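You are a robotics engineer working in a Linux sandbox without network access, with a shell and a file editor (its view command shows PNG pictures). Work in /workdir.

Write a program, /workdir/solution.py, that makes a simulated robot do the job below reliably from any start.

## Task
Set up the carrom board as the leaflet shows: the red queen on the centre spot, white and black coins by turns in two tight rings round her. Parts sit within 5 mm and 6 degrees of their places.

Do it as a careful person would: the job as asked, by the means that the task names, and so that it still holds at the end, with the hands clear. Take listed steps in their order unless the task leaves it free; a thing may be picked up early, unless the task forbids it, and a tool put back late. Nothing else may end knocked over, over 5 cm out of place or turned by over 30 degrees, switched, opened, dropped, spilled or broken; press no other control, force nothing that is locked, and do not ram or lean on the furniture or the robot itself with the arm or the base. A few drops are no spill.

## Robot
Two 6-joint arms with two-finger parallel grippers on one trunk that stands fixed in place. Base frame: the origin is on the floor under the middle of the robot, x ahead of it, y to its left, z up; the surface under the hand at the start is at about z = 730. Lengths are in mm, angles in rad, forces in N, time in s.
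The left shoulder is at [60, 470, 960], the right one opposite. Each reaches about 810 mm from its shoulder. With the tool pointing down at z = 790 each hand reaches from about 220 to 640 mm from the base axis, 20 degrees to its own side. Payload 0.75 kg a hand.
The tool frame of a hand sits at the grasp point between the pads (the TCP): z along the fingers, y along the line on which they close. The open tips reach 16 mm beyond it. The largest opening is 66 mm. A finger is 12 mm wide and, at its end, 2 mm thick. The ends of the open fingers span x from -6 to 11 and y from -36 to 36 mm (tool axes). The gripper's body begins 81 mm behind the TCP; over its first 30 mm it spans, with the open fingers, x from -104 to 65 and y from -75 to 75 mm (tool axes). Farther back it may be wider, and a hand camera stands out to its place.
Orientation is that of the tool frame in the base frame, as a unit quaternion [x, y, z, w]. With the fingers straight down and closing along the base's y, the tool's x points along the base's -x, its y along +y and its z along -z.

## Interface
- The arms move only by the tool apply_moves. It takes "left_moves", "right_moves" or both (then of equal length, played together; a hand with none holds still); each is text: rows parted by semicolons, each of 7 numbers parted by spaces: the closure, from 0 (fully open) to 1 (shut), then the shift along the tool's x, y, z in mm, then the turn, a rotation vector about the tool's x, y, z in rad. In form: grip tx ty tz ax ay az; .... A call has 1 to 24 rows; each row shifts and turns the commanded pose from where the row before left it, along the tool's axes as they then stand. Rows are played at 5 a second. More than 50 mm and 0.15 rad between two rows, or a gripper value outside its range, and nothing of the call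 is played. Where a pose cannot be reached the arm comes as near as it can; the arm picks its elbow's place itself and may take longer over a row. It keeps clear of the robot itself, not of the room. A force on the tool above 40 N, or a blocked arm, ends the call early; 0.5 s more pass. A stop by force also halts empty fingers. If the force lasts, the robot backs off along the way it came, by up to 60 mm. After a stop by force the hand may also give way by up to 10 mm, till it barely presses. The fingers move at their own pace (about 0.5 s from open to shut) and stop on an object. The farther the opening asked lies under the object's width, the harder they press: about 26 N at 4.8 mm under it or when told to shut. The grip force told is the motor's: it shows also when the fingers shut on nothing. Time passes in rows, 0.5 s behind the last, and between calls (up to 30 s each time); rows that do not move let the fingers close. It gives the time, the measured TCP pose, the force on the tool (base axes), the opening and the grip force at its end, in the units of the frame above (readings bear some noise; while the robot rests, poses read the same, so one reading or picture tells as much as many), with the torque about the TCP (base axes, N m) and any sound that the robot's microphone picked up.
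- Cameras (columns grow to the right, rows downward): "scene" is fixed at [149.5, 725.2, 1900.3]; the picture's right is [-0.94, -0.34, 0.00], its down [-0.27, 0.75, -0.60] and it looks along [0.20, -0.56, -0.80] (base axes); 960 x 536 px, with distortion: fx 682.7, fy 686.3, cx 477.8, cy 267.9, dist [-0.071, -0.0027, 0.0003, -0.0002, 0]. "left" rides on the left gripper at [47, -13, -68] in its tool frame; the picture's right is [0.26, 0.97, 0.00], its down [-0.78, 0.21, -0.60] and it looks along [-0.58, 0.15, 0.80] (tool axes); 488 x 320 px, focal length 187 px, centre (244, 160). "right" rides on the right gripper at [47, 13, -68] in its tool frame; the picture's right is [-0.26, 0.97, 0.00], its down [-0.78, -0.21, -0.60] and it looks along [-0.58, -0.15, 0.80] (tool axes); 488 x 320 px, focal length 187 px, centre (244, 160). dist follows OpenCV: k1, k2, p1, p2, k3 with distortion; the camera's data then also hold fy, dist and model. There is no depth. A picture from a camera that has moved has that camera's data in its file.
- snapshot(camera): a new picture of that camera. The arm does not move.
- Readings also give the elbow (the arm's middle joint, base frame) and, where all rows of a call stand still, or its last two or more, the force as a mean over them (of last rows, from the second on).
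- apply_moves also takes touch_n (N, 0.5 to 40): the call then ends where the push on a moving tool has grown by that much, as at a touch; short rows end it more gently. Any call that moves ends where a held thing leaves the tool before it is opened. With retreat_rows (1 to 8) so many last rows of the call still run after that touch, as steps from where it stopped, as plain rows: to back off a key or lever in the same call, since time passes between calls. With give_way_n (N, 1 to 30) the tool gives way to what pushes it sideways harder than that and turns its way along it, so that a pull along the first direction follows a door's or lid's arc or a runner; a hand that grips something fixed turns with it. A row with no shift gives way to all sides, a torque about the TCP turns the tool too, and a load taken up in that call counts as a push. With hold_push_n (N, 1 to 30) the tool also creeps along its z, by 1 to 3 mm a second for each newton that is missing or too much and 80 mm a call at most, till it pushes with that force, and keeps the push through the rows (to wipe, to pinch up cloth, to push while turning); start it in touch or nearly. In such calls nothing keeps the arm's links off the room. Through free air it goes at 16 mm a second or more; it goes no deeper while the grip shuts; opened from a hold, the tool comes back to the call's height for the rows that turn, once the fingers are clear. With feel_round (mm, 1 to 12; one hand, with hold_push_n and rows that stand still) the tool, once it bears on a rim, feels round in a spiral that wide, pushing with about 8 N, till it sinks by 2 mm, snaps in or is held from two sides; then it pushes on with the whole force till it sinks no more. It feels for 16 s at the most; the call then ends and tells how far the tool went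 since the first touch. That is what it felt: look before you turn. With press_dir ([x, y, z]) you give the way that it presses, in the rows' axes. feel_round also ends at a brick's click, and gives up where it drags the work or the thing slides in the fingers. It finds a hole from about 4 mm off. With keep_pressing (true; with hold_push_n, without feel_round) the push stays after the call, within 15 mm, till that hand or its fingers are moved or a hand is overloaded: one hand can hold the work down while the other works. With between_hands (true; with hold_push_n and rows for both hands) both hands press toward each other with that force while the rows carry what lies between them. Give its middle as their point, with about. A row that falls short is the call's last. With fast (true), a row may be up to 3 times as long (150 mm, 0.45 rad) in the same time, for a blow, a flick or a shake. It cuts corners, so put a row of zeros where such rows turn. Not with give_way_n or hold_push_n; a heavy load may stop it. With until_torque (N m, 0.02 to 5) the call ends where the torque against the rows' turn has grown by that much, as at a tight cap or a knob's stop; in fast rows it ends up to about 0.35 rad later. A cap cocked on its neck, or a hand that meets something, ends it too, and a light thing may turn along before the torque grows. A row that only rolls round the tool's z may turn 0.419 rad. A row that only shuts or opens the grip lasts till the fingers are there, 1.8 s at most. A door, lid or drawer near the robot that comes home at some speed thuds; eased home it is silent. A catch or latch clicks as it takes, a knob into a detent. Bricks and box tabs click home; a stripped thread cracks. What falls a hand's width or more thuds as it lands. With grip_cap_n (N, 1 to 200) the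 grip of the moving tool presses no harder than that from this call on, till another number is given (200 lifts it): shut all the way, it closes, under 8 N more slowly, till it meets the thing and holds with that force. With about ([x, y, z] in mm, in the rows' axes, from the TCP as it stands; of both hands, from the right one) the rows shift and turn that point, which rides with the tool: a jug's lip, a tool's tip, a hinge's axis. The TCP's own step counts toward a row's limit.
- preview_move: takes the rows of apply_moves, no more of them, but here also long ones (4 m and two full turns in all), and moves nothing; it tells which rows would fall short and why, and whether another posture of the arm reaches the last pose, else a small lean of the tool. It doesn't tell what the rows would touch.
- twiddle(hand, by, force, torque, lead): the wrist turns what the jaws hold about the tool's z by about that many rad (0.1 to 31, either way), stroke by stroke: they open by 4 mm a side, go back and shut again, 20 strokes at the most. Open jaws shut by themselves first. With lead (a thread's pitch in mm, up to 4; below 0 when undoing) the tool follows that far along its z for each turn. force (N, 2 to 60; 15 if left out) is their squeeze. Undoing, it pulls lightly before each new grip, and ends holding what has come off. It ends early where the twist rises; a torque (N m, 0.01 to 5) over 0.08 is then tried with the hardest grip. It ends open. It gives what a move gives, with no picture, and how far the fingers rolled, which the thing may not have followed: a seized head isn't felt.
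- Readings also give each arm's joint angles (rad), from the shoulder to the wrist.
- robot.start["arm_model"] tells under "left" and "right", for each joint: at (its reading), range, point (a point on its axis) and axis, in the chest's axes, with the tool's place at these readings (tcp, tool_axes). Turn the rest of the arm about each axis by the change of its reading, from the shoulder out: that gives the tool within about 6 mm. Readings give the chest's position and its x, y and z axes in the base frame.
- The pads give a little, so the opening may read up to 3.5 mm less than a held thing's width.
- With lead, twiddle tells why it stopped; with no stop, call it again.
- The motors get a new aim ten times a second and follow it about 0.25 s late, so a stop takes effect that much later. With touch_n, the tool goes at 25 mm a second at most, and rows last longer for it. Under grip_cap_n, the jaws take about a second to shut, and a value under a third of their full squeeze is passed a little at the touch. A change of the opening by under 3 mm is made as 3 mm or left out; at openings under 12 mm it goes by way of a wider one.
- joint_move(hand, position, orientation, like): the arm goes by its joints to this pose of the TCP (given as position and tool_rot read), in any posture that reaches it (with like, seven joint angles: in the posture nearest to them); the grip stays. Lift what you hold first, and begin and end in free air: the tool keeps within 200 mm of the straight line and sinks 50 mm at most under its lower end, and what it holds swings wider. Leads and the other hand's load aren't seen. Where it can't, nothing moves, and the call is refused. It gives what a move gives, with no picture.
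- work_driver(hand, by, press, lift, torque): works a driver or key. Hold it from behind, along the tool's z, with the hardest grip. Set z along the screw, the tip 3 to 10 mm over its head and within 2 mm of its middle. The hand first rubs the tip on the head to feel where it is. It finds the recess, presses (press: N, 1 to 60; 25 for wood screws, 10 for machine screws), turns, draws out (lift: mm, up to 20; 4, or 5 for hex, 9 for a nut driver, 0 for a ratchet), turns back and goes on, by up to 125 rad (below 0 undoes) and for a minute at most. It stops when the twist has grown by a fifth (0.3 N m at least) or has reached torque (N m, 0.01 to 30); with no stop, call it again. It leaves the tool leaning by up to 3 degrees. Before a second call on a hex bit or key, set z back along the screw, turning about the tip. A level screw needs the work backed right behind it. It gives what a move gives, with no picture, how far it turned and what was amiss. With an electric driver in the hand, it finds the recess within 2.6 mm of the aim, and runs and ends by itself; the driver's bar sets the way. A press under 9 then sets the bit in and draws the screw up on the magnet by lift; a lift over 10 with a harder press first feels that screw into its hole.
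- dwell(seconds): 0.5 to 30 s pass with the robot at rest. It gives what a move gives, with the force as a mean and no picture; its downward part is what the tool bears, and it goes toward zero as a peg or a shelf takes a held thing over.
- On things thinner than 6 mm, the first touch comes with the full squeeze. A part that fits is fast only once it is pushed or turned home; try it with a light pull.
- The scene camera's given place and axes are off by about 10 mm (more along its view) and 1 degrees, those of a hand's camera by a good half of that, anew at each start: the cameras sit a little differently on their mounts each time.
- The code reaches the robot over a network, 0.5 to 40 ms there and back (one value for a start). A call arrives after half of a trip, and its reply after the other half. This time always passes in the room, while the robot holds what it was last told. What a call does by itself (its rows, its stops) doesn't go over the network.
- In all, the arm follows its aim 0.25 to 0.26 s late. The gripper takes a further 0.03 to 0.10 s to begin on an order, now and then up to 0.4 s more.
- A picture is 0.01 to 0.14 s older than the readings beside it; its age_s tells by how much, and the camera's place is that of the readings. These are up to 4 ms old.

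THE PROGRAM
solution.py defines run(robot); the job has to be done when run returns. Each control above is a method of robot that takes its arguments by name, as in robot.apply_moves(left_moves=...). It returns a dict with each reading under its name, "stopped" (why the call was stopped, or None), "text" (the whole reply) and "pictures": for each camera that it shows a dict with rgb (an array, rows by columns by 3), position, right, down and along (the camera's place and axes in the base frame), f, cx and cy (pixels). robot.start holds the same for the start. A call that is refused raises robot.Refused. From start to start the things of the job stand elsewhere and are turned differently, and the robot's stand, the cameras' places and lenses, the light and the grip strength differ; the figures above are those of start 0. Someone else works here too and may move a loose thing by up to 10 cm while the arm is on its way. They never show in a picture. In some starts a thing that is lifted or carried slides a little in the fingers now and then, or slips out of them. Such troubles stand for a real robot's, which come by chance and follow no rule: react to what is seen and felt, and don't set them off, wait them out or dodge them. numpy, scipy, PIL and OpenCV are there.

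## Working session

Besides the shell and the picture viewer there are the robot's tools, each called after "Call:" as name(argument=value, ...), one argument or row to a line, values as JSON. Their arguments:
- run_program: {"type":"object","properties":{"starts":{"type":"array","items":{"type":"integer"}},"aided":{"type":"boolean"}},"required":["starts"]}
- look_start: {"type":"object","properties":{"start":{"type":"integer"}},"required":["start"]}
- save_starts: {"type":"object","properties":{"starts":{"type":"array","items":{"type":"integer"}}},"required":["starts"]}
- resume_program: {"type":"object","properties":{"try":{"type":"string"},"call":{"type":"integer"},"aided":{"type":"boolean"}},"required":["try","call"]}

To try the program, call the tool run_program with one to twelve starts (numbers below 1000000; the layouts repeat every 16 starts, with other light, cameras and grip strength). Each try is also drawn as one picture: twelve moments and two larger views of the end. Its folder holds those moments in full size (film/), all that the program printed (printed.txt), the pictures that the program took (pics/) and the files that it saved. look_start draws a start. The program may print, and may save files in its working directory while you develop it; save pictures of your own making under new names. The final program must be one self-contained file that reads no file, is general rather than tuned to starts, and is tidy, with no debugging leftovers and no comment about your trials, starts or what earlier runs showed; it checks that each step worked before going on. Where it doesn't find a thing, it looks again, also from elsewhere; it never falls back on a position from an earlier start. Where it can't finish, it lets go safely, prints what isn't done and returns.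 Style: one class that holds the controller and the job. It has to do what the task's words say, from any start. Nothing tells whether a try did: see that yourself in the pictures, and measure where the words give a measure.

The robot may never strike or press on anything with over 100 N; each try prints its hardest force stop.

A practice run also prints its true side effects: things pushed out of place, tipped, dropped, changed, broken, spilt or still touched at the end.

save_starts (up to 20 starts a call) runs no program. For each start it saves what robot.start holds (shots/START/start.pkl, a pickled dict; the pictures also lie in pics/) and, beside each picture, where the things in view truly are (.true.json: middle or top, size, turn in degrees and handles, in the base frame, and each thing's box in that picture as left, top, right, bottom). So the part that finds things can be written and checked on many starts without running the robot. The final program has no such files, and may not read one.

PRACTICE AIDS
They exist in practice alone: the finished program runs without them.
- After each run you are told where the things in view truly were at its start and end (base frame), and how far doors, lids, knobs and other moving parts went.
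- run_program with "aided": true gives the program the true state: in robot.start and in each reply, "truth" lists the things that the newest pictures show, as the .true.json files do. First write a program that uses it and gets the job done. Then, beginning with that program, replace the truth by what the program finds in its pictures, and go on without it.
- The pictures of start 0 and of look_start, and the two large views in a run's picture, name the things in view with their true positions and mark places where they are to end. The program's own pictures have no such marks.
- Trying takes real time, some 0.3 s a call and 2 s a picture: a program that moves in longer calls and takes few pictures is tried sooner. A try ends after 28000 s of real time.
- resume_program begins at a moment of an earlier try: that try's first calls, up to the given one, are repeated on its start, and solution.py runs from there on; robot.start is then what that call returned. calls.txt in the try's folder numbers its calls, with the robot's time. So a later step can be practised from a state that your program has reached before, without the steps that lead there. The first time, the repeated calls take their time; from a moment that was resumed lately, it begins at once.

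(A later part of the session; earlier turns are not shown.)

View /workdir/tmp/scenes0.png

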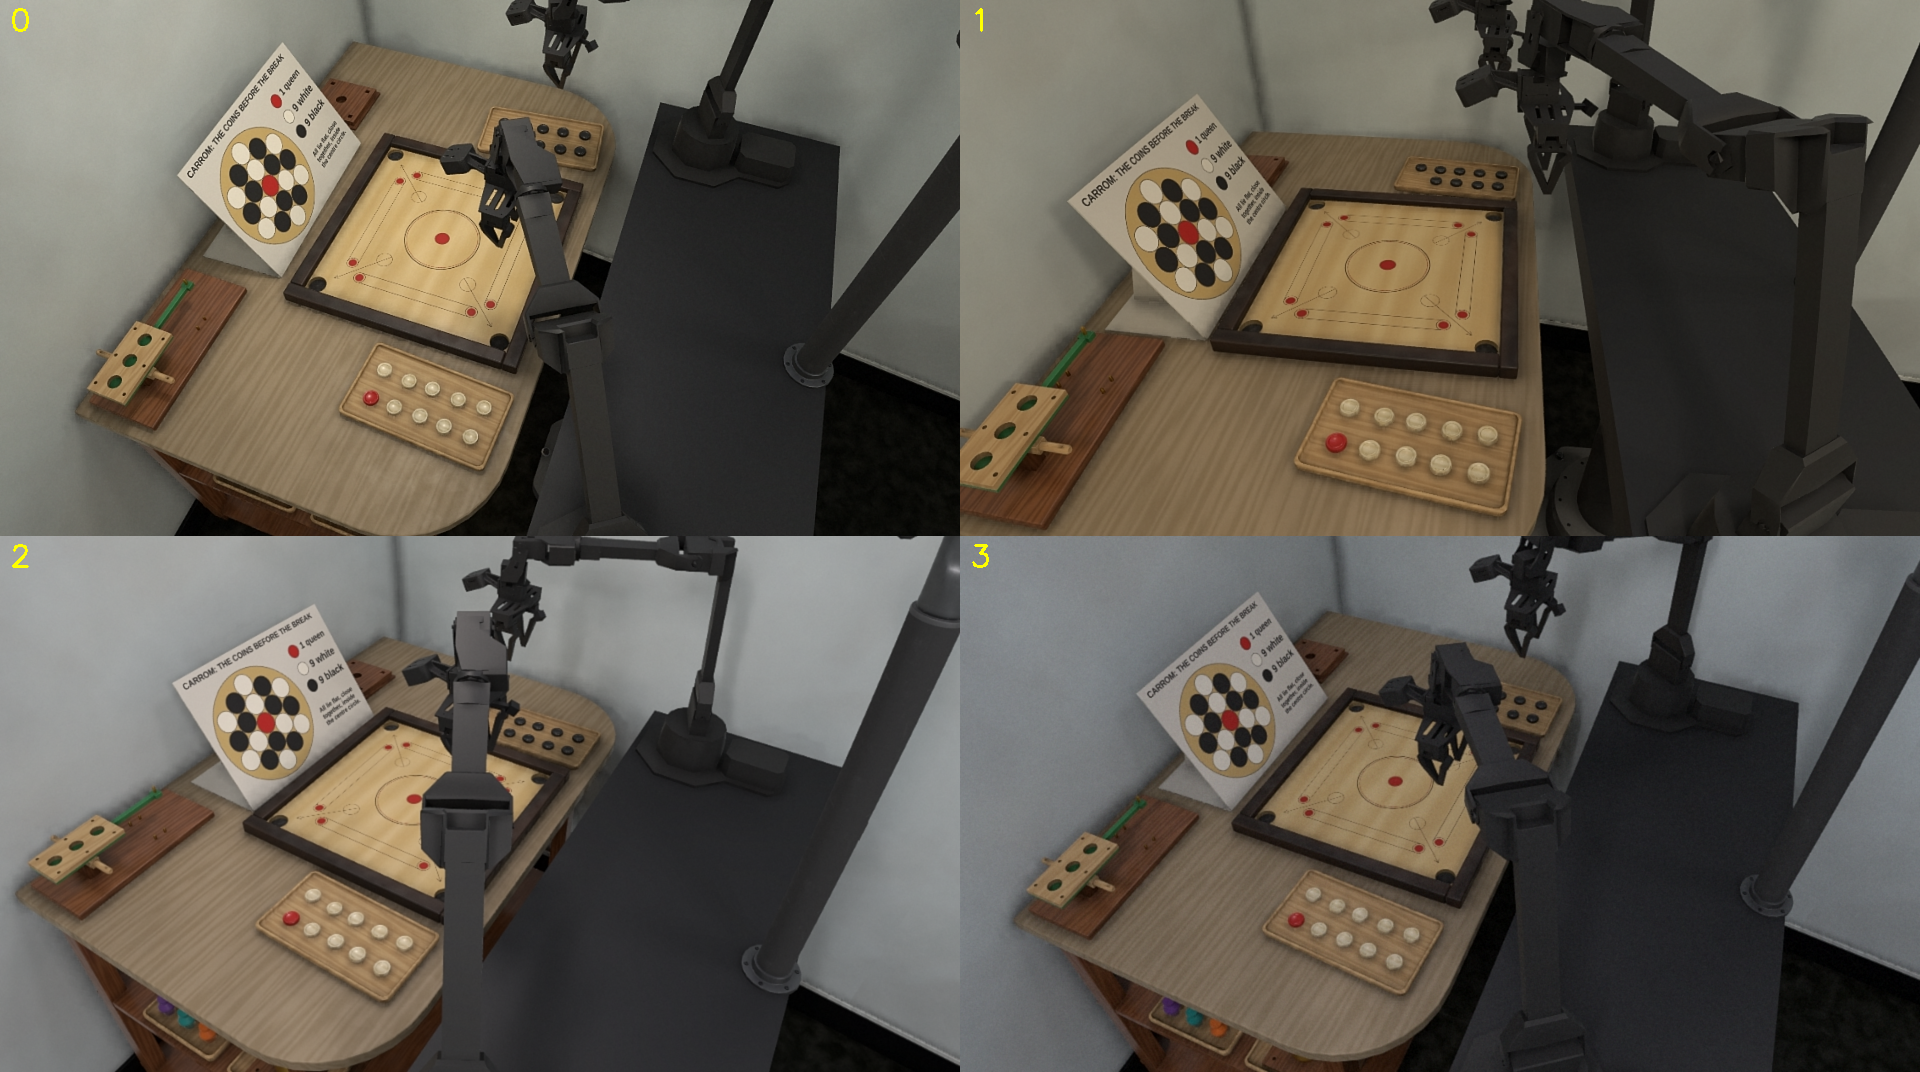

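View /workdir/tmp/scenes1.png

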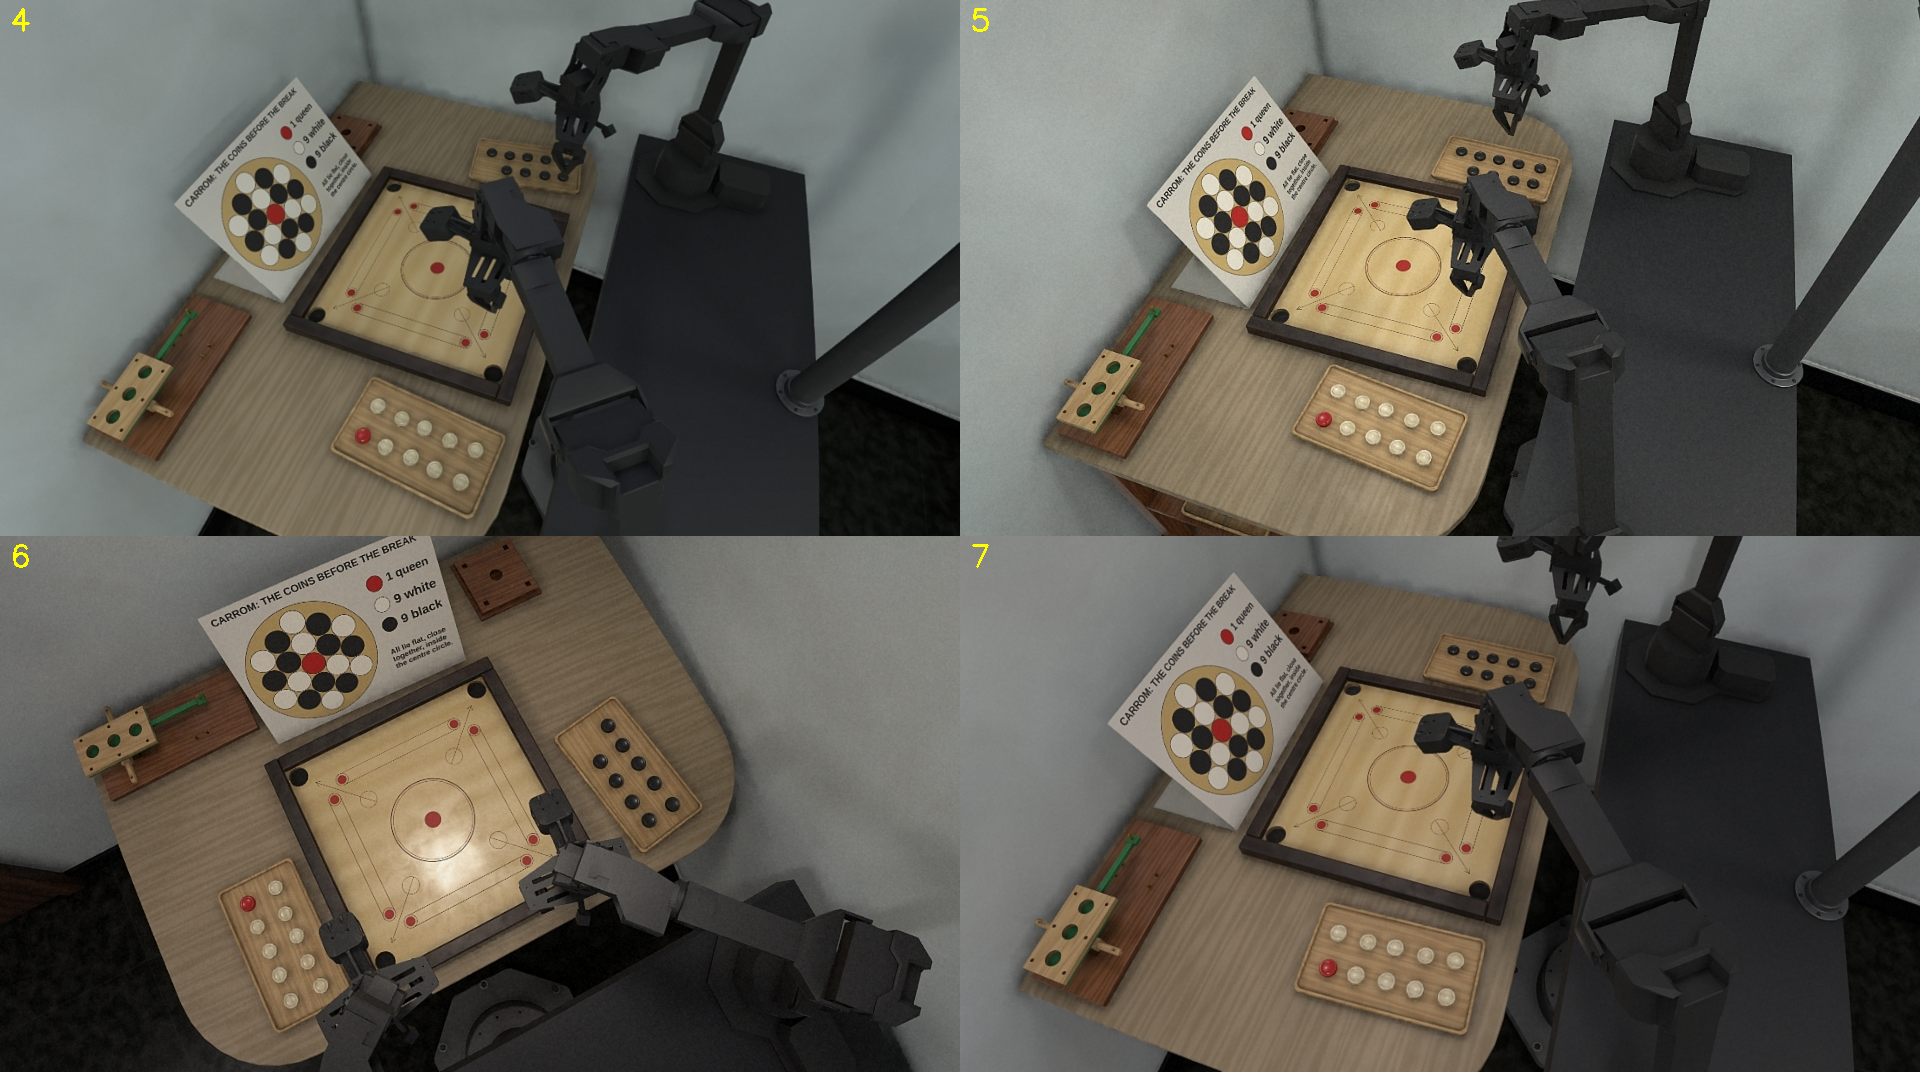

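View /workdir/tmp/scenes2.png

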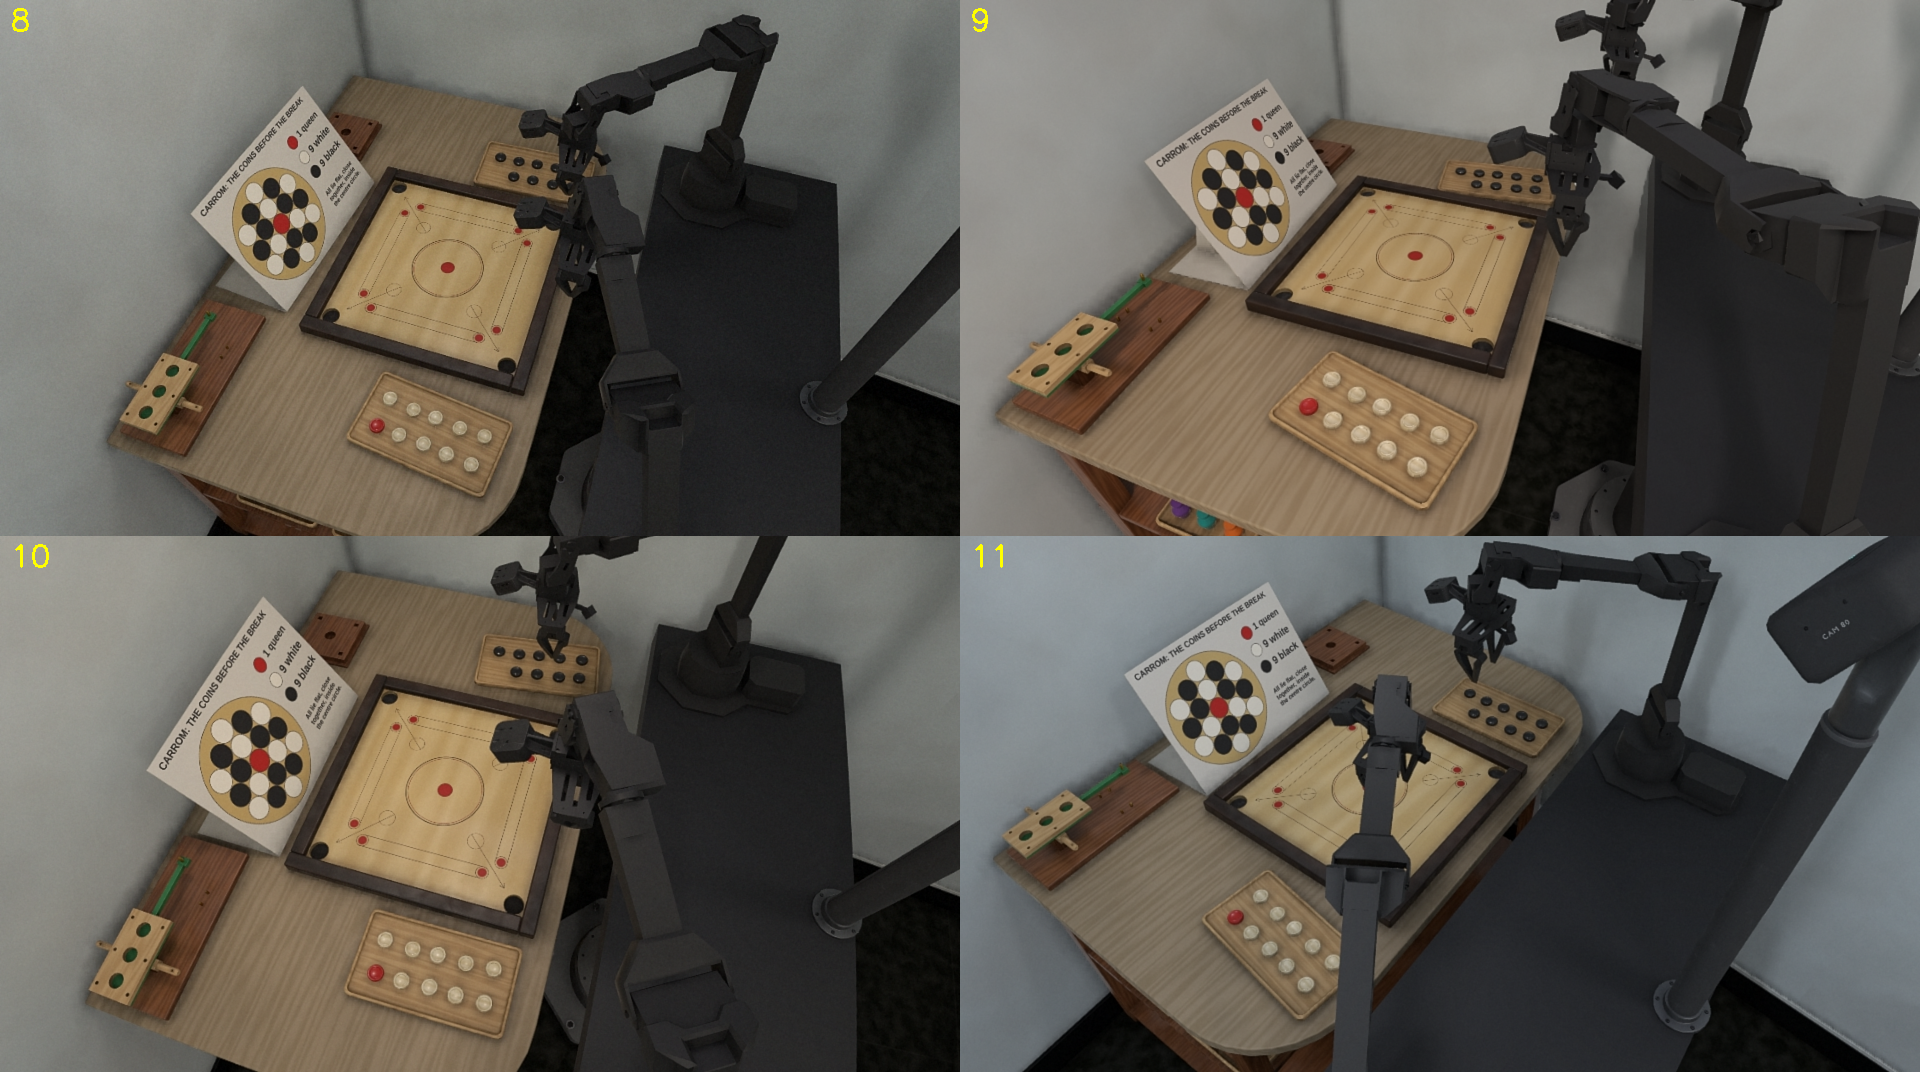

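View /workdir/tmp/scenes3.png

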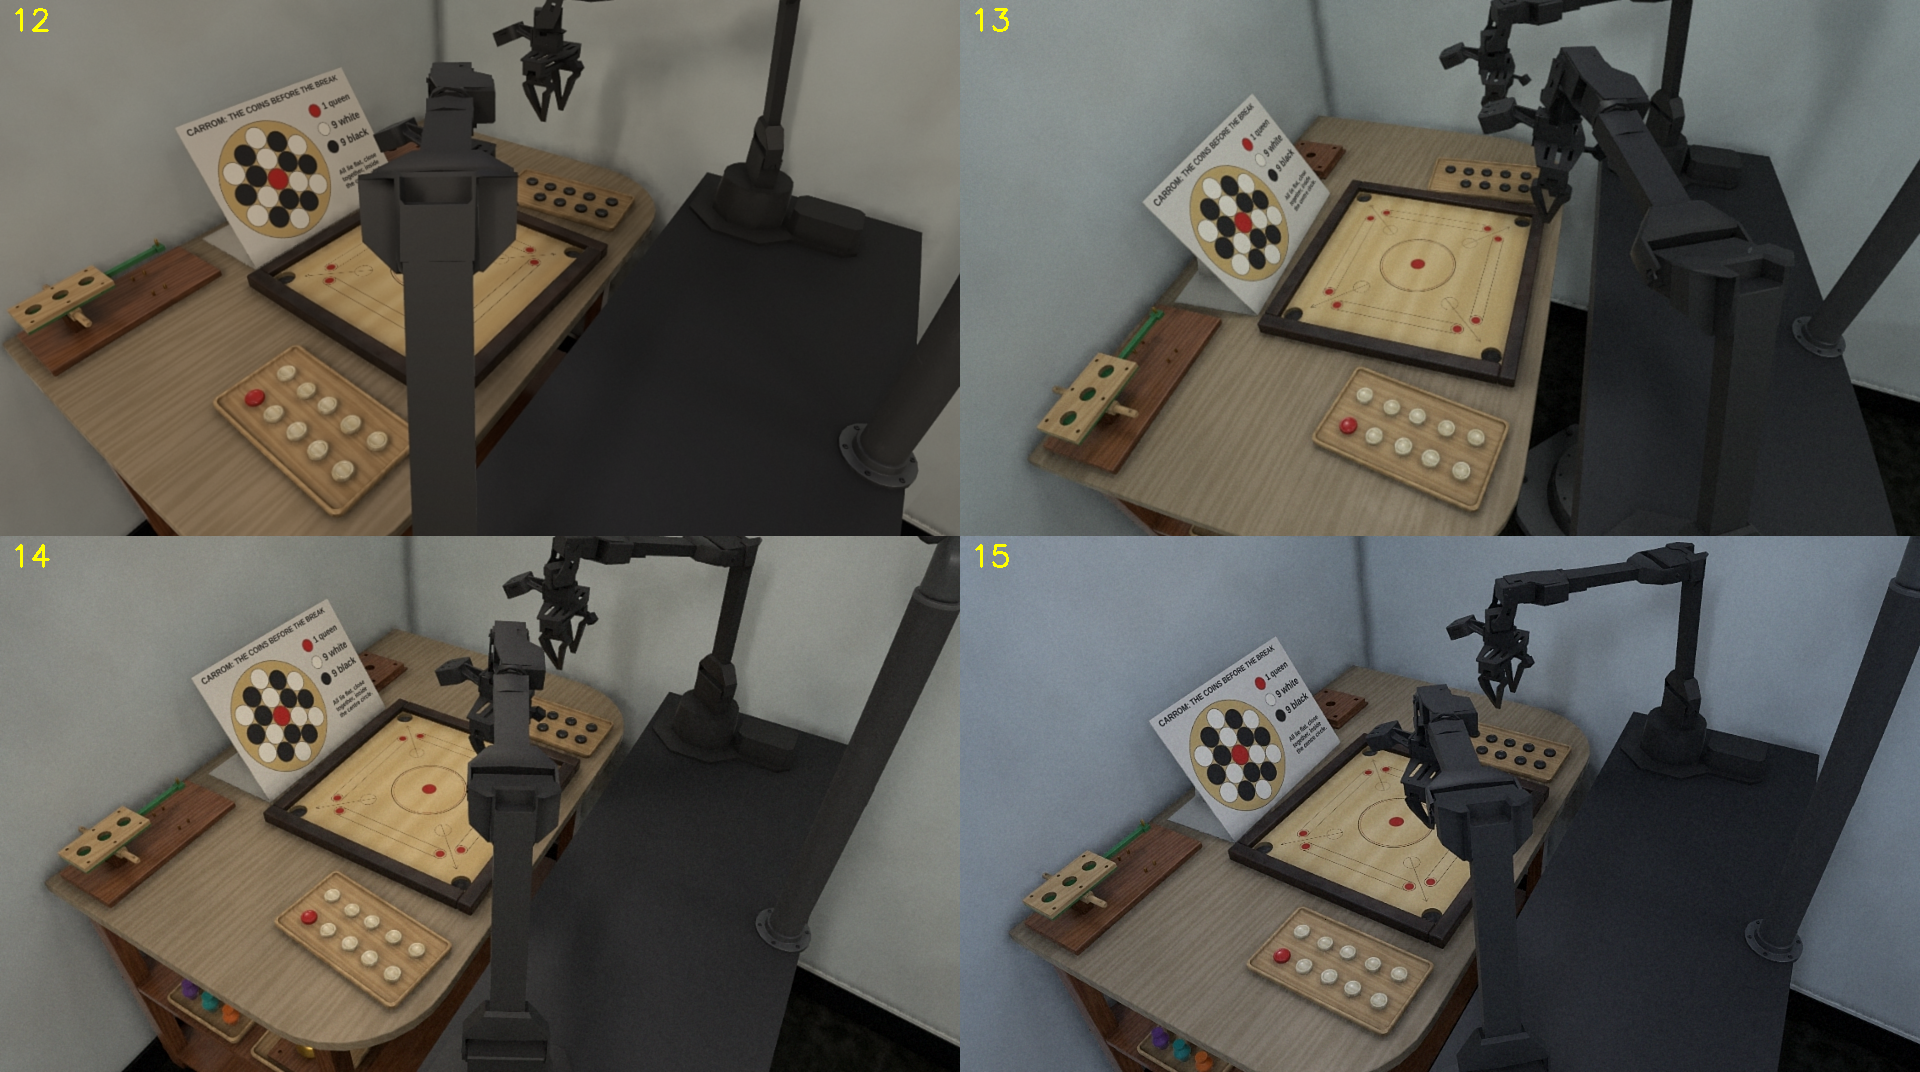

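```bash
cd /workdir; python3 -c "
import pickle, numpy as np, cv2, json
for s in range(16):
    d=pickle.load(open(f'shots/{s}/start.pkl','rb'))
    th={}
    for c in ['scene','left','right']:
        for t in json.load(open(f'shots/{s}/pics/000_{c}.true.json'))['things']:
            th[(t['name'],tuple(t['centre']))]=t
    names=set(k[0] for k in th)
    b=[t for k,t in th.items() if k[0]=='carrom board'][0]
    W=np.array([k[1] for k in th if 'white' in k[0] or 'queen' in k[0]]);B=np.array([k[1] for k in th if 'black' in k[0]])
    print(s,b['centre'],b['yaw'],b['size'],len(W),W.min(0),W.max(0),len(B),B.min(0),B.max(0), d['left_position'], d['right_position'], names-{'carrom board','red queen','white carrom coin','black carrom coin'})
d=pickle.load(open('shots/6/start.pkl','rb'))
im=d['pictures']['scene']['rgb']
a=cv2.resize(im[0:220,190:480],None,fx=4,fy=4,interpolation=cv2.INTER_CUBIC)
cv2.imwrite('tmp/a.png',a[:,:,::-1])
a=cv2.resize(im[110:460,250:620],None,fx=3,fy=3,interpolation=cv2.INTER_CUBIC)
cv2.imwrite('tmp/b.png',a[:,:,::-1])
"
```

```text
0 [539.0, -110.0, 744.0] -90.0 [500.0, 500.0, 28.0] 10 [322. 220. 740.] [526. 289. 740.] 5 [ 331. -532.  740.] [ 531. -507.  740.] [353.4, 22.3, 1016.9] [362.4, -344.1, 1059.2] set()
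1 [538.0, -97.0, 744.0] -90.0 [500.0, 500.0, 28.0] 10 [330. 243. 740.] [538. 328. 740.] 5 [ 326. -507.  740.] [ 528. -494.  740.] [282.3, 65.1, 1050.0] [355.6, -219.8, 1070.2] set()
2 [538.0, -147.0, 744.0] -90.0 [500.0, 500.0, 28.0] 10 [344. 171. 740.] [547. 237. 740.] 5 [ 328. -538.  740.] [ 530. -531.  740.] [289.8, 17.4, 1062.1] [420.3, -353.1, 1040.5] set()
3 [538.0, -97.0, 744.0] -90.0 [500.0, 500.0, 28.0] 10 [345. 234. 740.] [550. 304. 740.] 5 [ 327. -482.  740.] [ 431. -420.  740.] [343.7, 84.5, 1010.0] [300.0, -188.5, 1099.2] set()
4 [538.0, -97.0, 744.0] -90.0 [500.0, 500.0, 28.0] 10 [324. 238. 740.] [530. 315. 740.] 5 [ 341. -538.  740.] [ 540. -504.  740.] [345.8, 75.6, 1018.8] [302.4, -184.2, 1082.1] set()
5 [540.0, -89.0, 744.0] -89.0 [500.0, 500.0, 28.0] 10 [353. 234. 740.] [559. 311. 740.] 5 [ 324. -485.  740.] [ 526. -482.  740.] [343.9, 83.3, 981.8] [351.1, -227.7, 1079.7] set()
6 [590.0, -82.0, 744.0] -90.0 [500.0, 500.0, 28.0] 10 [408. 244. 740.] [612. 307. 740.] 5 [ 399. -514.  740.] [ 598. -482.  740.] [342.4, 90.1, 1039.2] [362.6, -208.4, 1014.1] set()
7 [538.0, -97.0, 744.0] -90.0 [500.0, 500.0, 28.0] 10 [344. 236. 740.] [550. 307. 740.] 5 [ 351. -490.  740.] [ 553. -487.  740.] [347.3, 69.0, 982.3] [299.7, -188.4, 1111.1] set()
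8 [588.0, -147.0, 744.0] -90.0 [500.0, 500.0, 28.0] 10 [388. 193. 740.] [594. 272. 740.] 5 [ 374. -541.  740.] [ 575. -530.  740.] [289.1, 24.9, 1064.0] [348.1, -231.7, 1029.9] set()
9 [638.0, -97.0, 744.0] -90.0 [500.0, 500.0, 28.0] 10 [455. 253. 740.] [665. 355. 740.] 5 [ 452. -516.  740.] [ 652. -484.  740.] [337.4, 105.8, 1012.9] [307.0, -176.9, 1094.6] set()
10 [538.0, -97.0, 744.0] -90.0 [500.0, 500.0, 28.0] 10 [344. 225. 740.] [548. 291. 740.] 5 [ 329. -533.  740.] [ 530. -506.  740.] [287.7, 38.3, 1061.5] [379.2, -306.2, 1011.6] set()
11 [538.0, -147.0, 744.0] -90.0 [500.0, 500.0, 28.0] 10 [324. 194. 740.] [532. 280. 740.] 5 [ 340. -553.  740.] [ 541. -546.  740.] [353.9, -3.8, 981.1] [337.1, -247.2, 1096.4] set()
12 [539.0, -99.0, 744.0] -92.0 [500.0, 500.0, 28.0] 10 [351. 250. 740.] [556. 323. 740.] 5 [ 353. -524.  740.] [ 554. -507.  740.] [347.0, 69.1, 981.8] [413.7, -304.5, 1020.4] set()
13 [538.0, -97.0, 744.0] -90.0 [500.0, 500.0, 28.0] 10 [333. 238. 740.] [542. 327. 740.] 5 [ 357. -496.  740.] [ 558. -476.  740.] [285.4, 52.9, 1065.7] [418.0, -291.1, 1012.2] set()
14 [538.0, -97.0, 744.0] -90.0 [500.0, 500.0, 28.0] 10 [328. 247. 740.] [535. 331. 740.] 5 [ 323. -498.  740.] [ 427. -436.  740.] [282.9, 64.9, 1047.9] [297.2, -192.7, 1090.2] set()
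15 [540.0, -90.0, 744.0] -91.0 [500.0, 500.0, 28.0] 10 [335. 250. 740.] [538. 315. 740.] 5 [ 339. -485.  740.] [ 540. -482.  740.] [339.8, 98.9, 981.8] [356.9, -218.0, 1031.6] set()
```

View /workdir/tmp/a.png

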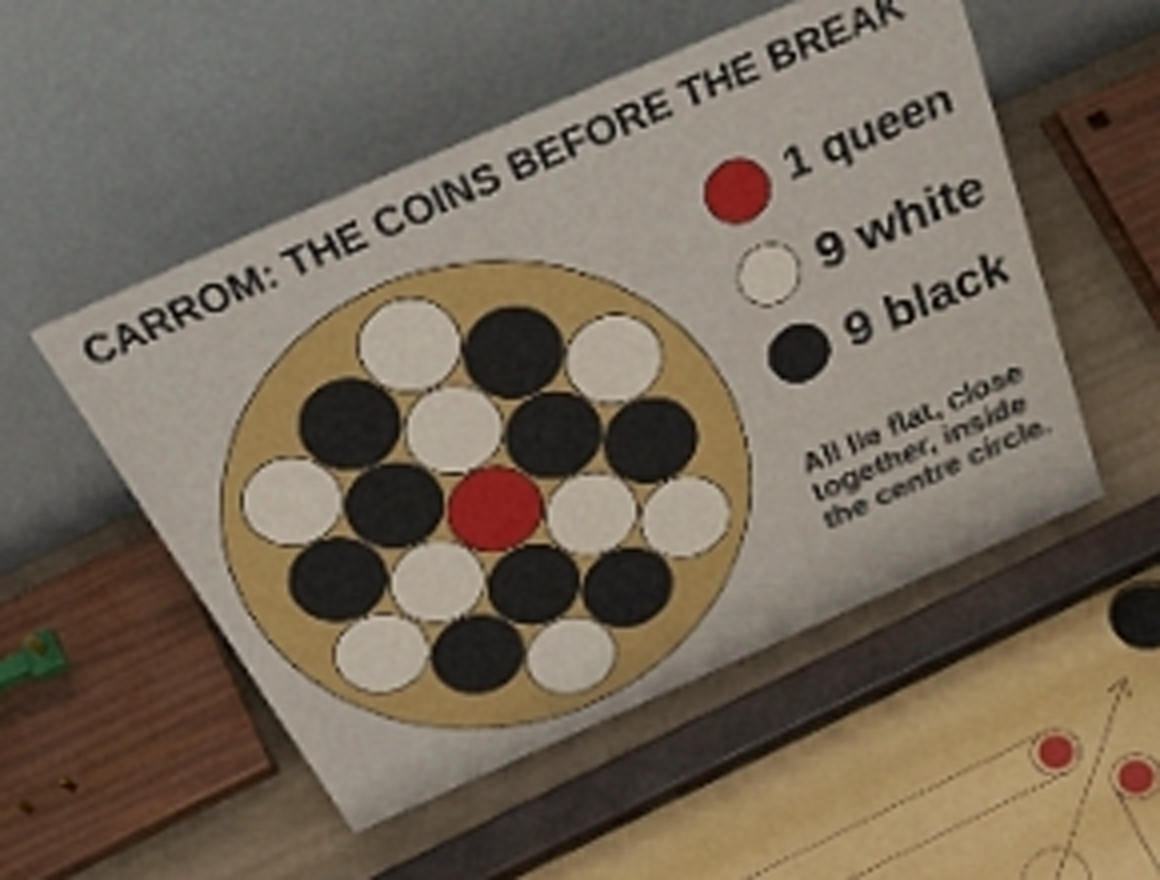

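View /workdir/tmp/b.png

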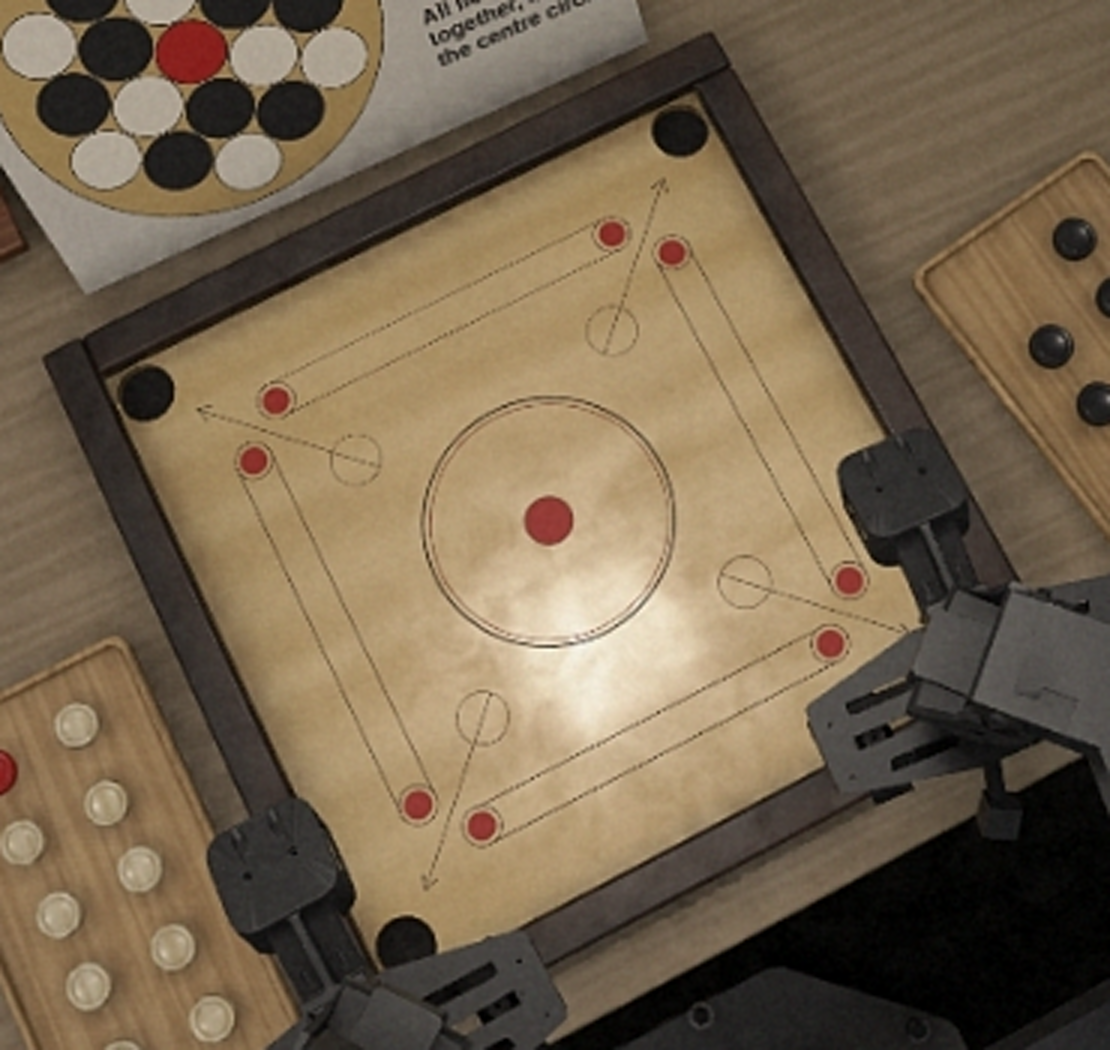

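```bash
cd /workdir; python3 -c "
import pickle, numpy as np
for s in range(16):
    d=pickle.load(open(f'shots/{s}/start.pkl','rb'))
    m=d['arm_model']
    p=np.array(m['right']['point']);
    sc=d['pictures']['scene']
    print(s,m['left']['point'][1],m['right']['point'][1],d['chest position'],np.linalg.norm(p[3]-p[2]).round(1),np.linalg.norm(p[5]-p[3]).round(1),np.linalg.norm(p[5]-m['right']['tcp']).round(1), sc['f'],sc.get('dist'), d['pictures']['right']['f'], list(d['pictures']['right'].keys()) if s==5 else '')
"
cat > solution.py <<'EOF'
import numpy as np, pickle, time
from scipy.spatial.transform import Rotation as Rot

SH={'left':np.array([60.,470,960]),'right':np.array([60.,-470,960])}
def orient(az,tilt,roll=0.):
    return (Rot.from_euler('z',az)*Rot.from_euler('y',np.pi-tilt)*Rot.from_euler('z',roll)).as_matrix()
class C:
    def __init__(s,robot):
        s.r=robot; s.last=robot.start; s.log=[]
        s.cmd={h:(np.array(robot.start[h+'_position'],float),Rot.from_quat(robot.start[h+'_tool_rot']).as_matrix()) for h in SH}
        s.grip={h:0. for h in SH}
    def meas(s,h):
        return np.array(s.last[h+'_position']),Rot.from_quat(s.last[h+'_tool_rot']).as_matrix()
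    def go(s,h,p,R,grip=None,step=30,rest=0,**kw):
        p0,R0=s.cmd[h]
        if grip is not None: s.grip[h]=grip
        rv=Rot.from_matrix(R0.T@R).as_rotvec()
        n=int(max(1,np.ceil(np.linalg.norm(p-p0)/step),np.ceil(np.linalg.norm(rv)/0.14)))
        rows=[];Rc=R0
        for i in range(n):
            d=Rc.T@(p-p0)/n
            rows.append('%.3f %.3f %.3f %.3f %.5f %.5f %.5f'%(s.grip[h],*d,*(rv/n)))
            Rc=Rc@Rot.from_rotvec(rv/n).as_matrix()
        rows+=['%.3f 0 0 0 0 0 0'%s.grip[h]]*rest
        for k in range(0,len(rows),24):
            t=time.time()
            s.last=s.r.apply_moves(**{h+'_moves':';'.join(rows[k:k+24])},**kw)
        s.cmd[h]=(p.copy(),R.copy())
        pm,Rm=s.meas(h)
        print(h,'cmd',p.round(1),'err',(pm-p).round(1),'rot',np.degrees(Rot.from_matrix(Rm@R.T).as_rotvec()).round(2),'F',s.last[h+'_contact_force'],'w',s.last[h+'_grip_width'],s.last['stopped'],'clk',s.last['clock'],'wall %.2f'%(time.time()-t),list(s.last['pictures'].keys()) if 'pictures' in s.last else None)
    def snap(s,cam,tag=''):
        t=time.time()
        r=s.r.snapshot(camera=cam)
        print('snap',cam,'wall %.2f'%(time.time()-t),list(r.keys()) if not s.log else '')
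        s.log.append((tag,cam,dict(r),dict(s.last),s.cmd.copy()))
def run(robot):
    c=C(robot)
    b=[t for t in robot.start['truth'] if t['name']=='carrom board'][0]['centre'] if isinstance(robot.start['truth'],list) else None
    b=np.array(b,float)
    c.go('left',np.array([300.,400,950]),orient(-0.3,0))
    print(c.last['text'])
    az=np.arctan2(b[1]+470,b[0]-60)
    for z,t in [(900,25),(850,25),(800,25),(790,15),(790,35)]:
        c.go('right',np.array([b[0]-20,b[1]-15,z]),orient(az,np.radians(t)))
        c.snap('right',f'z{z}t{t}')
    c.snap('scene')
    R=orient(az,np.radians(25))
    p=np.array([b[0],b[1],800])
    c.go('right',p,R)
    for i in range(3): c.go('right',p,R)
    for ax in range(3):
        for sg in [1]*6+[-1]*8:
            p=p+sg*np.eye(3)[ax]
            c.go('right',p,R)
    for g in [0.3,0.55,0.8,1.0]:
        c.go('right',p,R,grip=g,rest=2)
        c.snap('right',f'g{g}')
    p[2]=860
    c.go('right',p,R,grip=0.3)
    c.go('right',p,orient(az,np.radians(25),1.5))
    c.go('right',p,orient(az,np.radians(25),2.95))
    c.snap('right','flip');c.snap('scene')
    p[2]=810
    c.go('right',p,orient(az,np.radians(25),2.95))
    c.snap('right','flip2');c.snap('scene')
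    print(c.last['text'])
    pickle.dump(c.log,open('log.pkl','wb'))
EOF
```

```text
0 [60.0, 470.0, 0.0] [60.0, -470.0, 0.0] [0.0, -0.1, 960.0] 305.8 299.9 199.7 682.7 [-0.071  -0.0027  0.0003 -0.0002  0.    ] 187.3 
1 [60.0, 470.0, 0.0] [60.0, -470.0, 0.0] [-0.1, -0.0, 960.1] 305.8 300.0 199.8 559.5 [-0.071  -0.0027  0.0003 -0.0002  0.    ] 187.3 
2 [60.0, 470.0, 0.0] [60.0, -470.0, 0.0] [-0.0, 0.1, 960.0] 305.9 300.0 199.7 682.7 [-0.071  -0.0027  0.0003 -0.0002  0.    ] 187.3 
3 [60.0, 470.0, 0.0] [60.0, -470.0, 0.0] [-0.1, -0.1, 960.1] 305.9 300.0 199.8 682.7 [-0.071  -0.0027  0.0003 -0.0002  0.    ] 187.3 
4 [60.0, 470.0, 0.0] [60.0, -470.0, 0.0] [-0.0, -0.0, 959.9] 305.9 300.0 199.7 500.7 [-0.071  -0.0027  0.0003 -0.0002  0.    ] 187.3 
5 [60.0, 470.0, 0.0] [60.0, -470.0, 0.0] [0.0, -0.1, 959.9] 305.9 300.0 199.8 682.7 [-0.071  -0.0027  0.0003 -0.0002  0.    ] 187.3 ['position', 'right', 'down', 'along', 'f', 'cx', 'cy', 'age_s', 'rgb']
6 [60.0, 470.0, 0.0] [60.0, -470.0, 0.0] [0.1, 0.0, 959.8] 305.8 299.9 199.7 599.6 [-0.071  -0.0027  0.0003 -0.0002  0.    ] 187.3 
7 [60.0, 470.0, 0.0] [60.0, -470.0, 0.0] [-0.0, 0.1, 960.0] 305.8 299.9 199.7 553.4 [-0.071  -0.0027  0.0003 -0.0002  0.    ] 187.3 
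8 [60.0, 470.0, 0.0] [60.0, -470.0, 0.0] [-0.1, 0.1, 959.9] 305.8 300.0 199.7 654.0 [-0.071  -0.0027  0.0003 -0.0002  0.    ] 187.3 
9 [60.0, 470.0, 0.0] [60.0, -470.0, 0.0] [0.1, -0.1, 960.0] 305.8 299.9 199.7 533.0 [-0.071  -0.0027  0.0003 -0.0002  0.    ] 187.3 
10 [60.0, 470.0, 0.0] [60.0, -470.0, 0.0] [0.1, -0.1, 960.0] 305.8 300.0 199.7 539.3 [-0.071  -0.0027  0.0003 -0.0002  0.    ] 187.3 
11 [60.0, 470.0, 0.0] [60.0, -470.0, 0.0] [0.0, -0.1, 960.1] 305.8 300.0 199.8 682.7 [-0.071  -0.0027  0.0003 -0.0002  0.    ] 187.3 
12 [60.0, 470.0, 0.0] [60.0, -470.0, 0.0] [0.1, 0.0, 960.1] 305.9 300.0 199.7 562.5 [-0.071  -0.0027  0.0003 -0.0002  0.    ] 187.3 
13 [60.0, 470.0, 0.0] [60.0, -470.0, 0.0] [-0.0, 0.0, 960.0] 305.9 300.0 199.8 517.4 [-0.071  -0.0027  0.0003 -0.0002  0.    ] 187.3 
14 [60.0, 470.0, 0.0] [60.0, -470.0, 0.0] [-0.1, 0.1, 959.9] 305.8 300.0 199.7 682.7 [-0.071  -0.0027  0.0003 -0.0002  0.    ] 187.3 
15 [60.0, 470.0, 0.0] [60.0, -470.0, 0.0] [-0.1, 0.1, 959.9] 305.8 300.0 199.7 682.7 [-0.071  -0.0027  0.0003 -0.0002  0.    ] 187.3 
```

Call:
run_program(
  starts=[1],
  aided=true,
)

```text
start 1: the program ran to its end; ended at 56 s after 74 calls; force stops 0; side effects: none; picture: runs/003_start1/film.png
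truly, at the start (base frame, mm): carrom board middle [538.0, -97.0, 744.0], turned -90.0 degrees; red queen middle [538.0, 304.0, 740.0], turned -8.0 degrees; white carrom coin middle [330.0, 268.0, 740.0], turned -8.0 degrees; white carrom coin middle [381.0, 265.0, 740.0], turned -8.0 degrees; white carrom coin middle [433.0, 257.0, 740.0], turned -8.0 degrees; white carrom coin middle [480.0, 253.0, 740.0], turned -8.0 degrees; white carrom coin middle [533.0, 243.0, 740.0], turned -8.0 degrees; white carrom coin middle [339.0, 328.0, 740.0], turned -8.0 degrees; white carrom coin middle [391.0, 322.0, 740.0], turned -8.0 degrees; white carrom coin middle [438.0, 314.0, 740.0], turned -8.0 degrees; white carrom coin middle [490.0, 310.0, 740.0], turned -8.0 degrees; black carrom coin middle [326.0, -494.0, 740.0], turned -5.0 degrees; black carrom coin middle [380.0, -496.0, 740.0], turned -5.0 degrees; black carrom coin middle [430.0, -499.0, 740.0], turned -5.0 degrees; black carrom coin middle [478.0, -501.0, 740.0], turned -5.0 degrees; black carrom coin middle [528.0, -507.0, 740.0], turned -5.0 degrees
truly, at the end (base frame, mm): carrom board middle [538.0, -97.0, 744.0], turned -90.0 degrees; red queen middle [538.0, 304.0, 740.0], turned -8.0 degrees; white carrom coin middle [330.0, 268.0, 740.0], turned -8.0 degrees; white carrom coin middle [381.0, 265.0, 740.0], turned -8.0 degrees; white carrom coin middle [433.0, 257.0, 740.0], turned -8.0 degrees; white carrom coin middle [480.0, 253.0, 740.0], turned -8.0 degrees; white carrom coin middle [533.0, 243.0, 740.0], turned -8.0 degrees; white carrom coin middle [339.0, 328.0, 740.0], turned -8.0 degrees; white carrom coin middle [391.0, 322.0, 740.0], turned -8.0 degrees; white carrom coin middle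 [438.0, 314.0, 740.0], turned -8.0 degrees; white carrom coin middle [490.0, 310.0, 740.0], turned -8.0 degrees; black carrom coin middle [326.0, -494.0, 740.0], turned -5.0 degrees; black carrom coin middle [380.0, -496.0, 740.0], turned -5.0 degrees; black carrom coin middle [430.0, -499.0, 740.0], turned -5.0 degrees; black carrom coin middle [478.0, -501.0, 740.0], turned -5.0 degrees; black carrom coin middle [334.0, -436.0, 740.0], turned -5.0 degrees
2.2] w 66.0 None clk 40.1 wall 0.27 []
right cmd [536. -99. 801.] err [-2.  -0.6 -8.8] rot [-0.48  0.79  0.11] F [6.9, 5.9, -1.0] w 66.0 None clk 40.8 wall 0.72 []
right cmd [536. -99. 800.] err [-1.7 -0.4 -7.6] rot [-0.43  0.66  0.14] F [8.6, 7.5, -1.3] w 66.0 None clk 41.5 wall 0.33 []
right cmd [536. -99. 799.] err [-1.6 -0.4 -6.6] rot [-0.43  0.66  0.14] F [5.8, 5.3, -0.4] w 66.0 None clk 42.3 wall 0.32 []
right cmd [536. -99. 798.] err [-1.5 -0.3 -5.4] rot [-0.37  0.56  0.03] F [4.2, 3.6, -1.0] w 66.0 None clk 43.0 wall 0.32 []
right cmd [536. -99. 798.] err [-1.5 -0.3 -5.3] rot [-0.37  0.56  0.03] F [-2.9, -1.3, -0.6] w 46.0 None clk 44.3 wall 0.50 []
snap right wall 0.37 
right cmd [536. -99. 798.] err [-1.5 -0.3 -5.4] rot [-0.36  0.6  -0.11] F [5.5, 4.6, -1.4] w 30.0 None clk 45.7 wall 0.50 []
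snap right wall 0.62 
right cmd [536. -99. 798.] err [-1.5 -0.3 -5.3] rot [-0.27  0.62  0.02] F [-2.5, -1.8, 0.3] w 13.0 None clk 47.0 wall 0.46 []
snap right wall 0.44 
right cmd [536. -99. 798.] err [-1.5 -0.4 -5.3] rot [-0.27  0.62  0.02] F [4.9, 3.9, -1.1] w 0.0 None clk 48.4 wall 0.43 []
snap right wall 0.34 
right cmd [536. -99. 860.] err [ -5.2  -4.3 -24.1] rot [-1.32  1.62 -0.11] F [-0.1, 0.1, -8.6] w 45.8 None clk 49.5 wall 0.44 []
right cmd [536. -99. 860.] err [ -3.4  -2.9 -18. ] rot [-1.46  1.44  0.39] F [-1.5, -2.1, -4.7] w 45.8 None clk 52.4 wall 0.92 []
right cmd [536. -99. 860.] err [ -2.4  -2.  -16.1] rot [-1.15  1.32  0.4 ] F [13.1, 9.7, -2.8] w 45.8 None clk 55.1 wall 1.39 []
snap right wall 0.31 
snap scene wall 0.81 
right cmd [536. -99. 810.] err [1.5 1.4 7.8] rot [ 0.26 -0.48  0.12] F [2.7, 2.1, 5.2] w 45.8 None clk 56.1 wall 0.41 []
snap right wall 0.42 
snap scene wall 0.94 
clock: 56.1
left_position: [297.4, 402.9, 948.1]
left_tool_rot: [0.148, 0.989, -0.006, 0.0]
left_contact_force: [2.9, -0.9, -0.7]
left_torque: [0.01, 0.0, -0.03]
left_grip_width: 66.0
left_grip_force: 0.1
left_joint angles: [0.265, -0.293, 0.0, 2.264, 0.014, 1.173, -0.037]
left_elbow: [30.9, 478.0, 1264.1]
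right_position: [537.5, -97.6, 817.8]
right_tool_rot: [0.887, 0.405, 0.215, -0.051]
right_contact_force: [2.7, 2.1, 5.2]
right_torque: [-0.15, 0.3, 0.0]
right_grip_width: 45.8
right_grip_force: 0.2
right_joint angles: [0.661, 0.771, 0.0, 1.269, 0.002, 0.656, 2.944]
right_elbow: [259.1, -314.8, 1133.7]
right joints allow a turn about the tool's z of: [0.0, -5.934]
chest position: [-0.1, -0.0, 960.1]
chest axes: [[1.0, 0.0, 0.0], [0.0, 1.0, 0.0], [0.0, 0.0, 1.0]]
```

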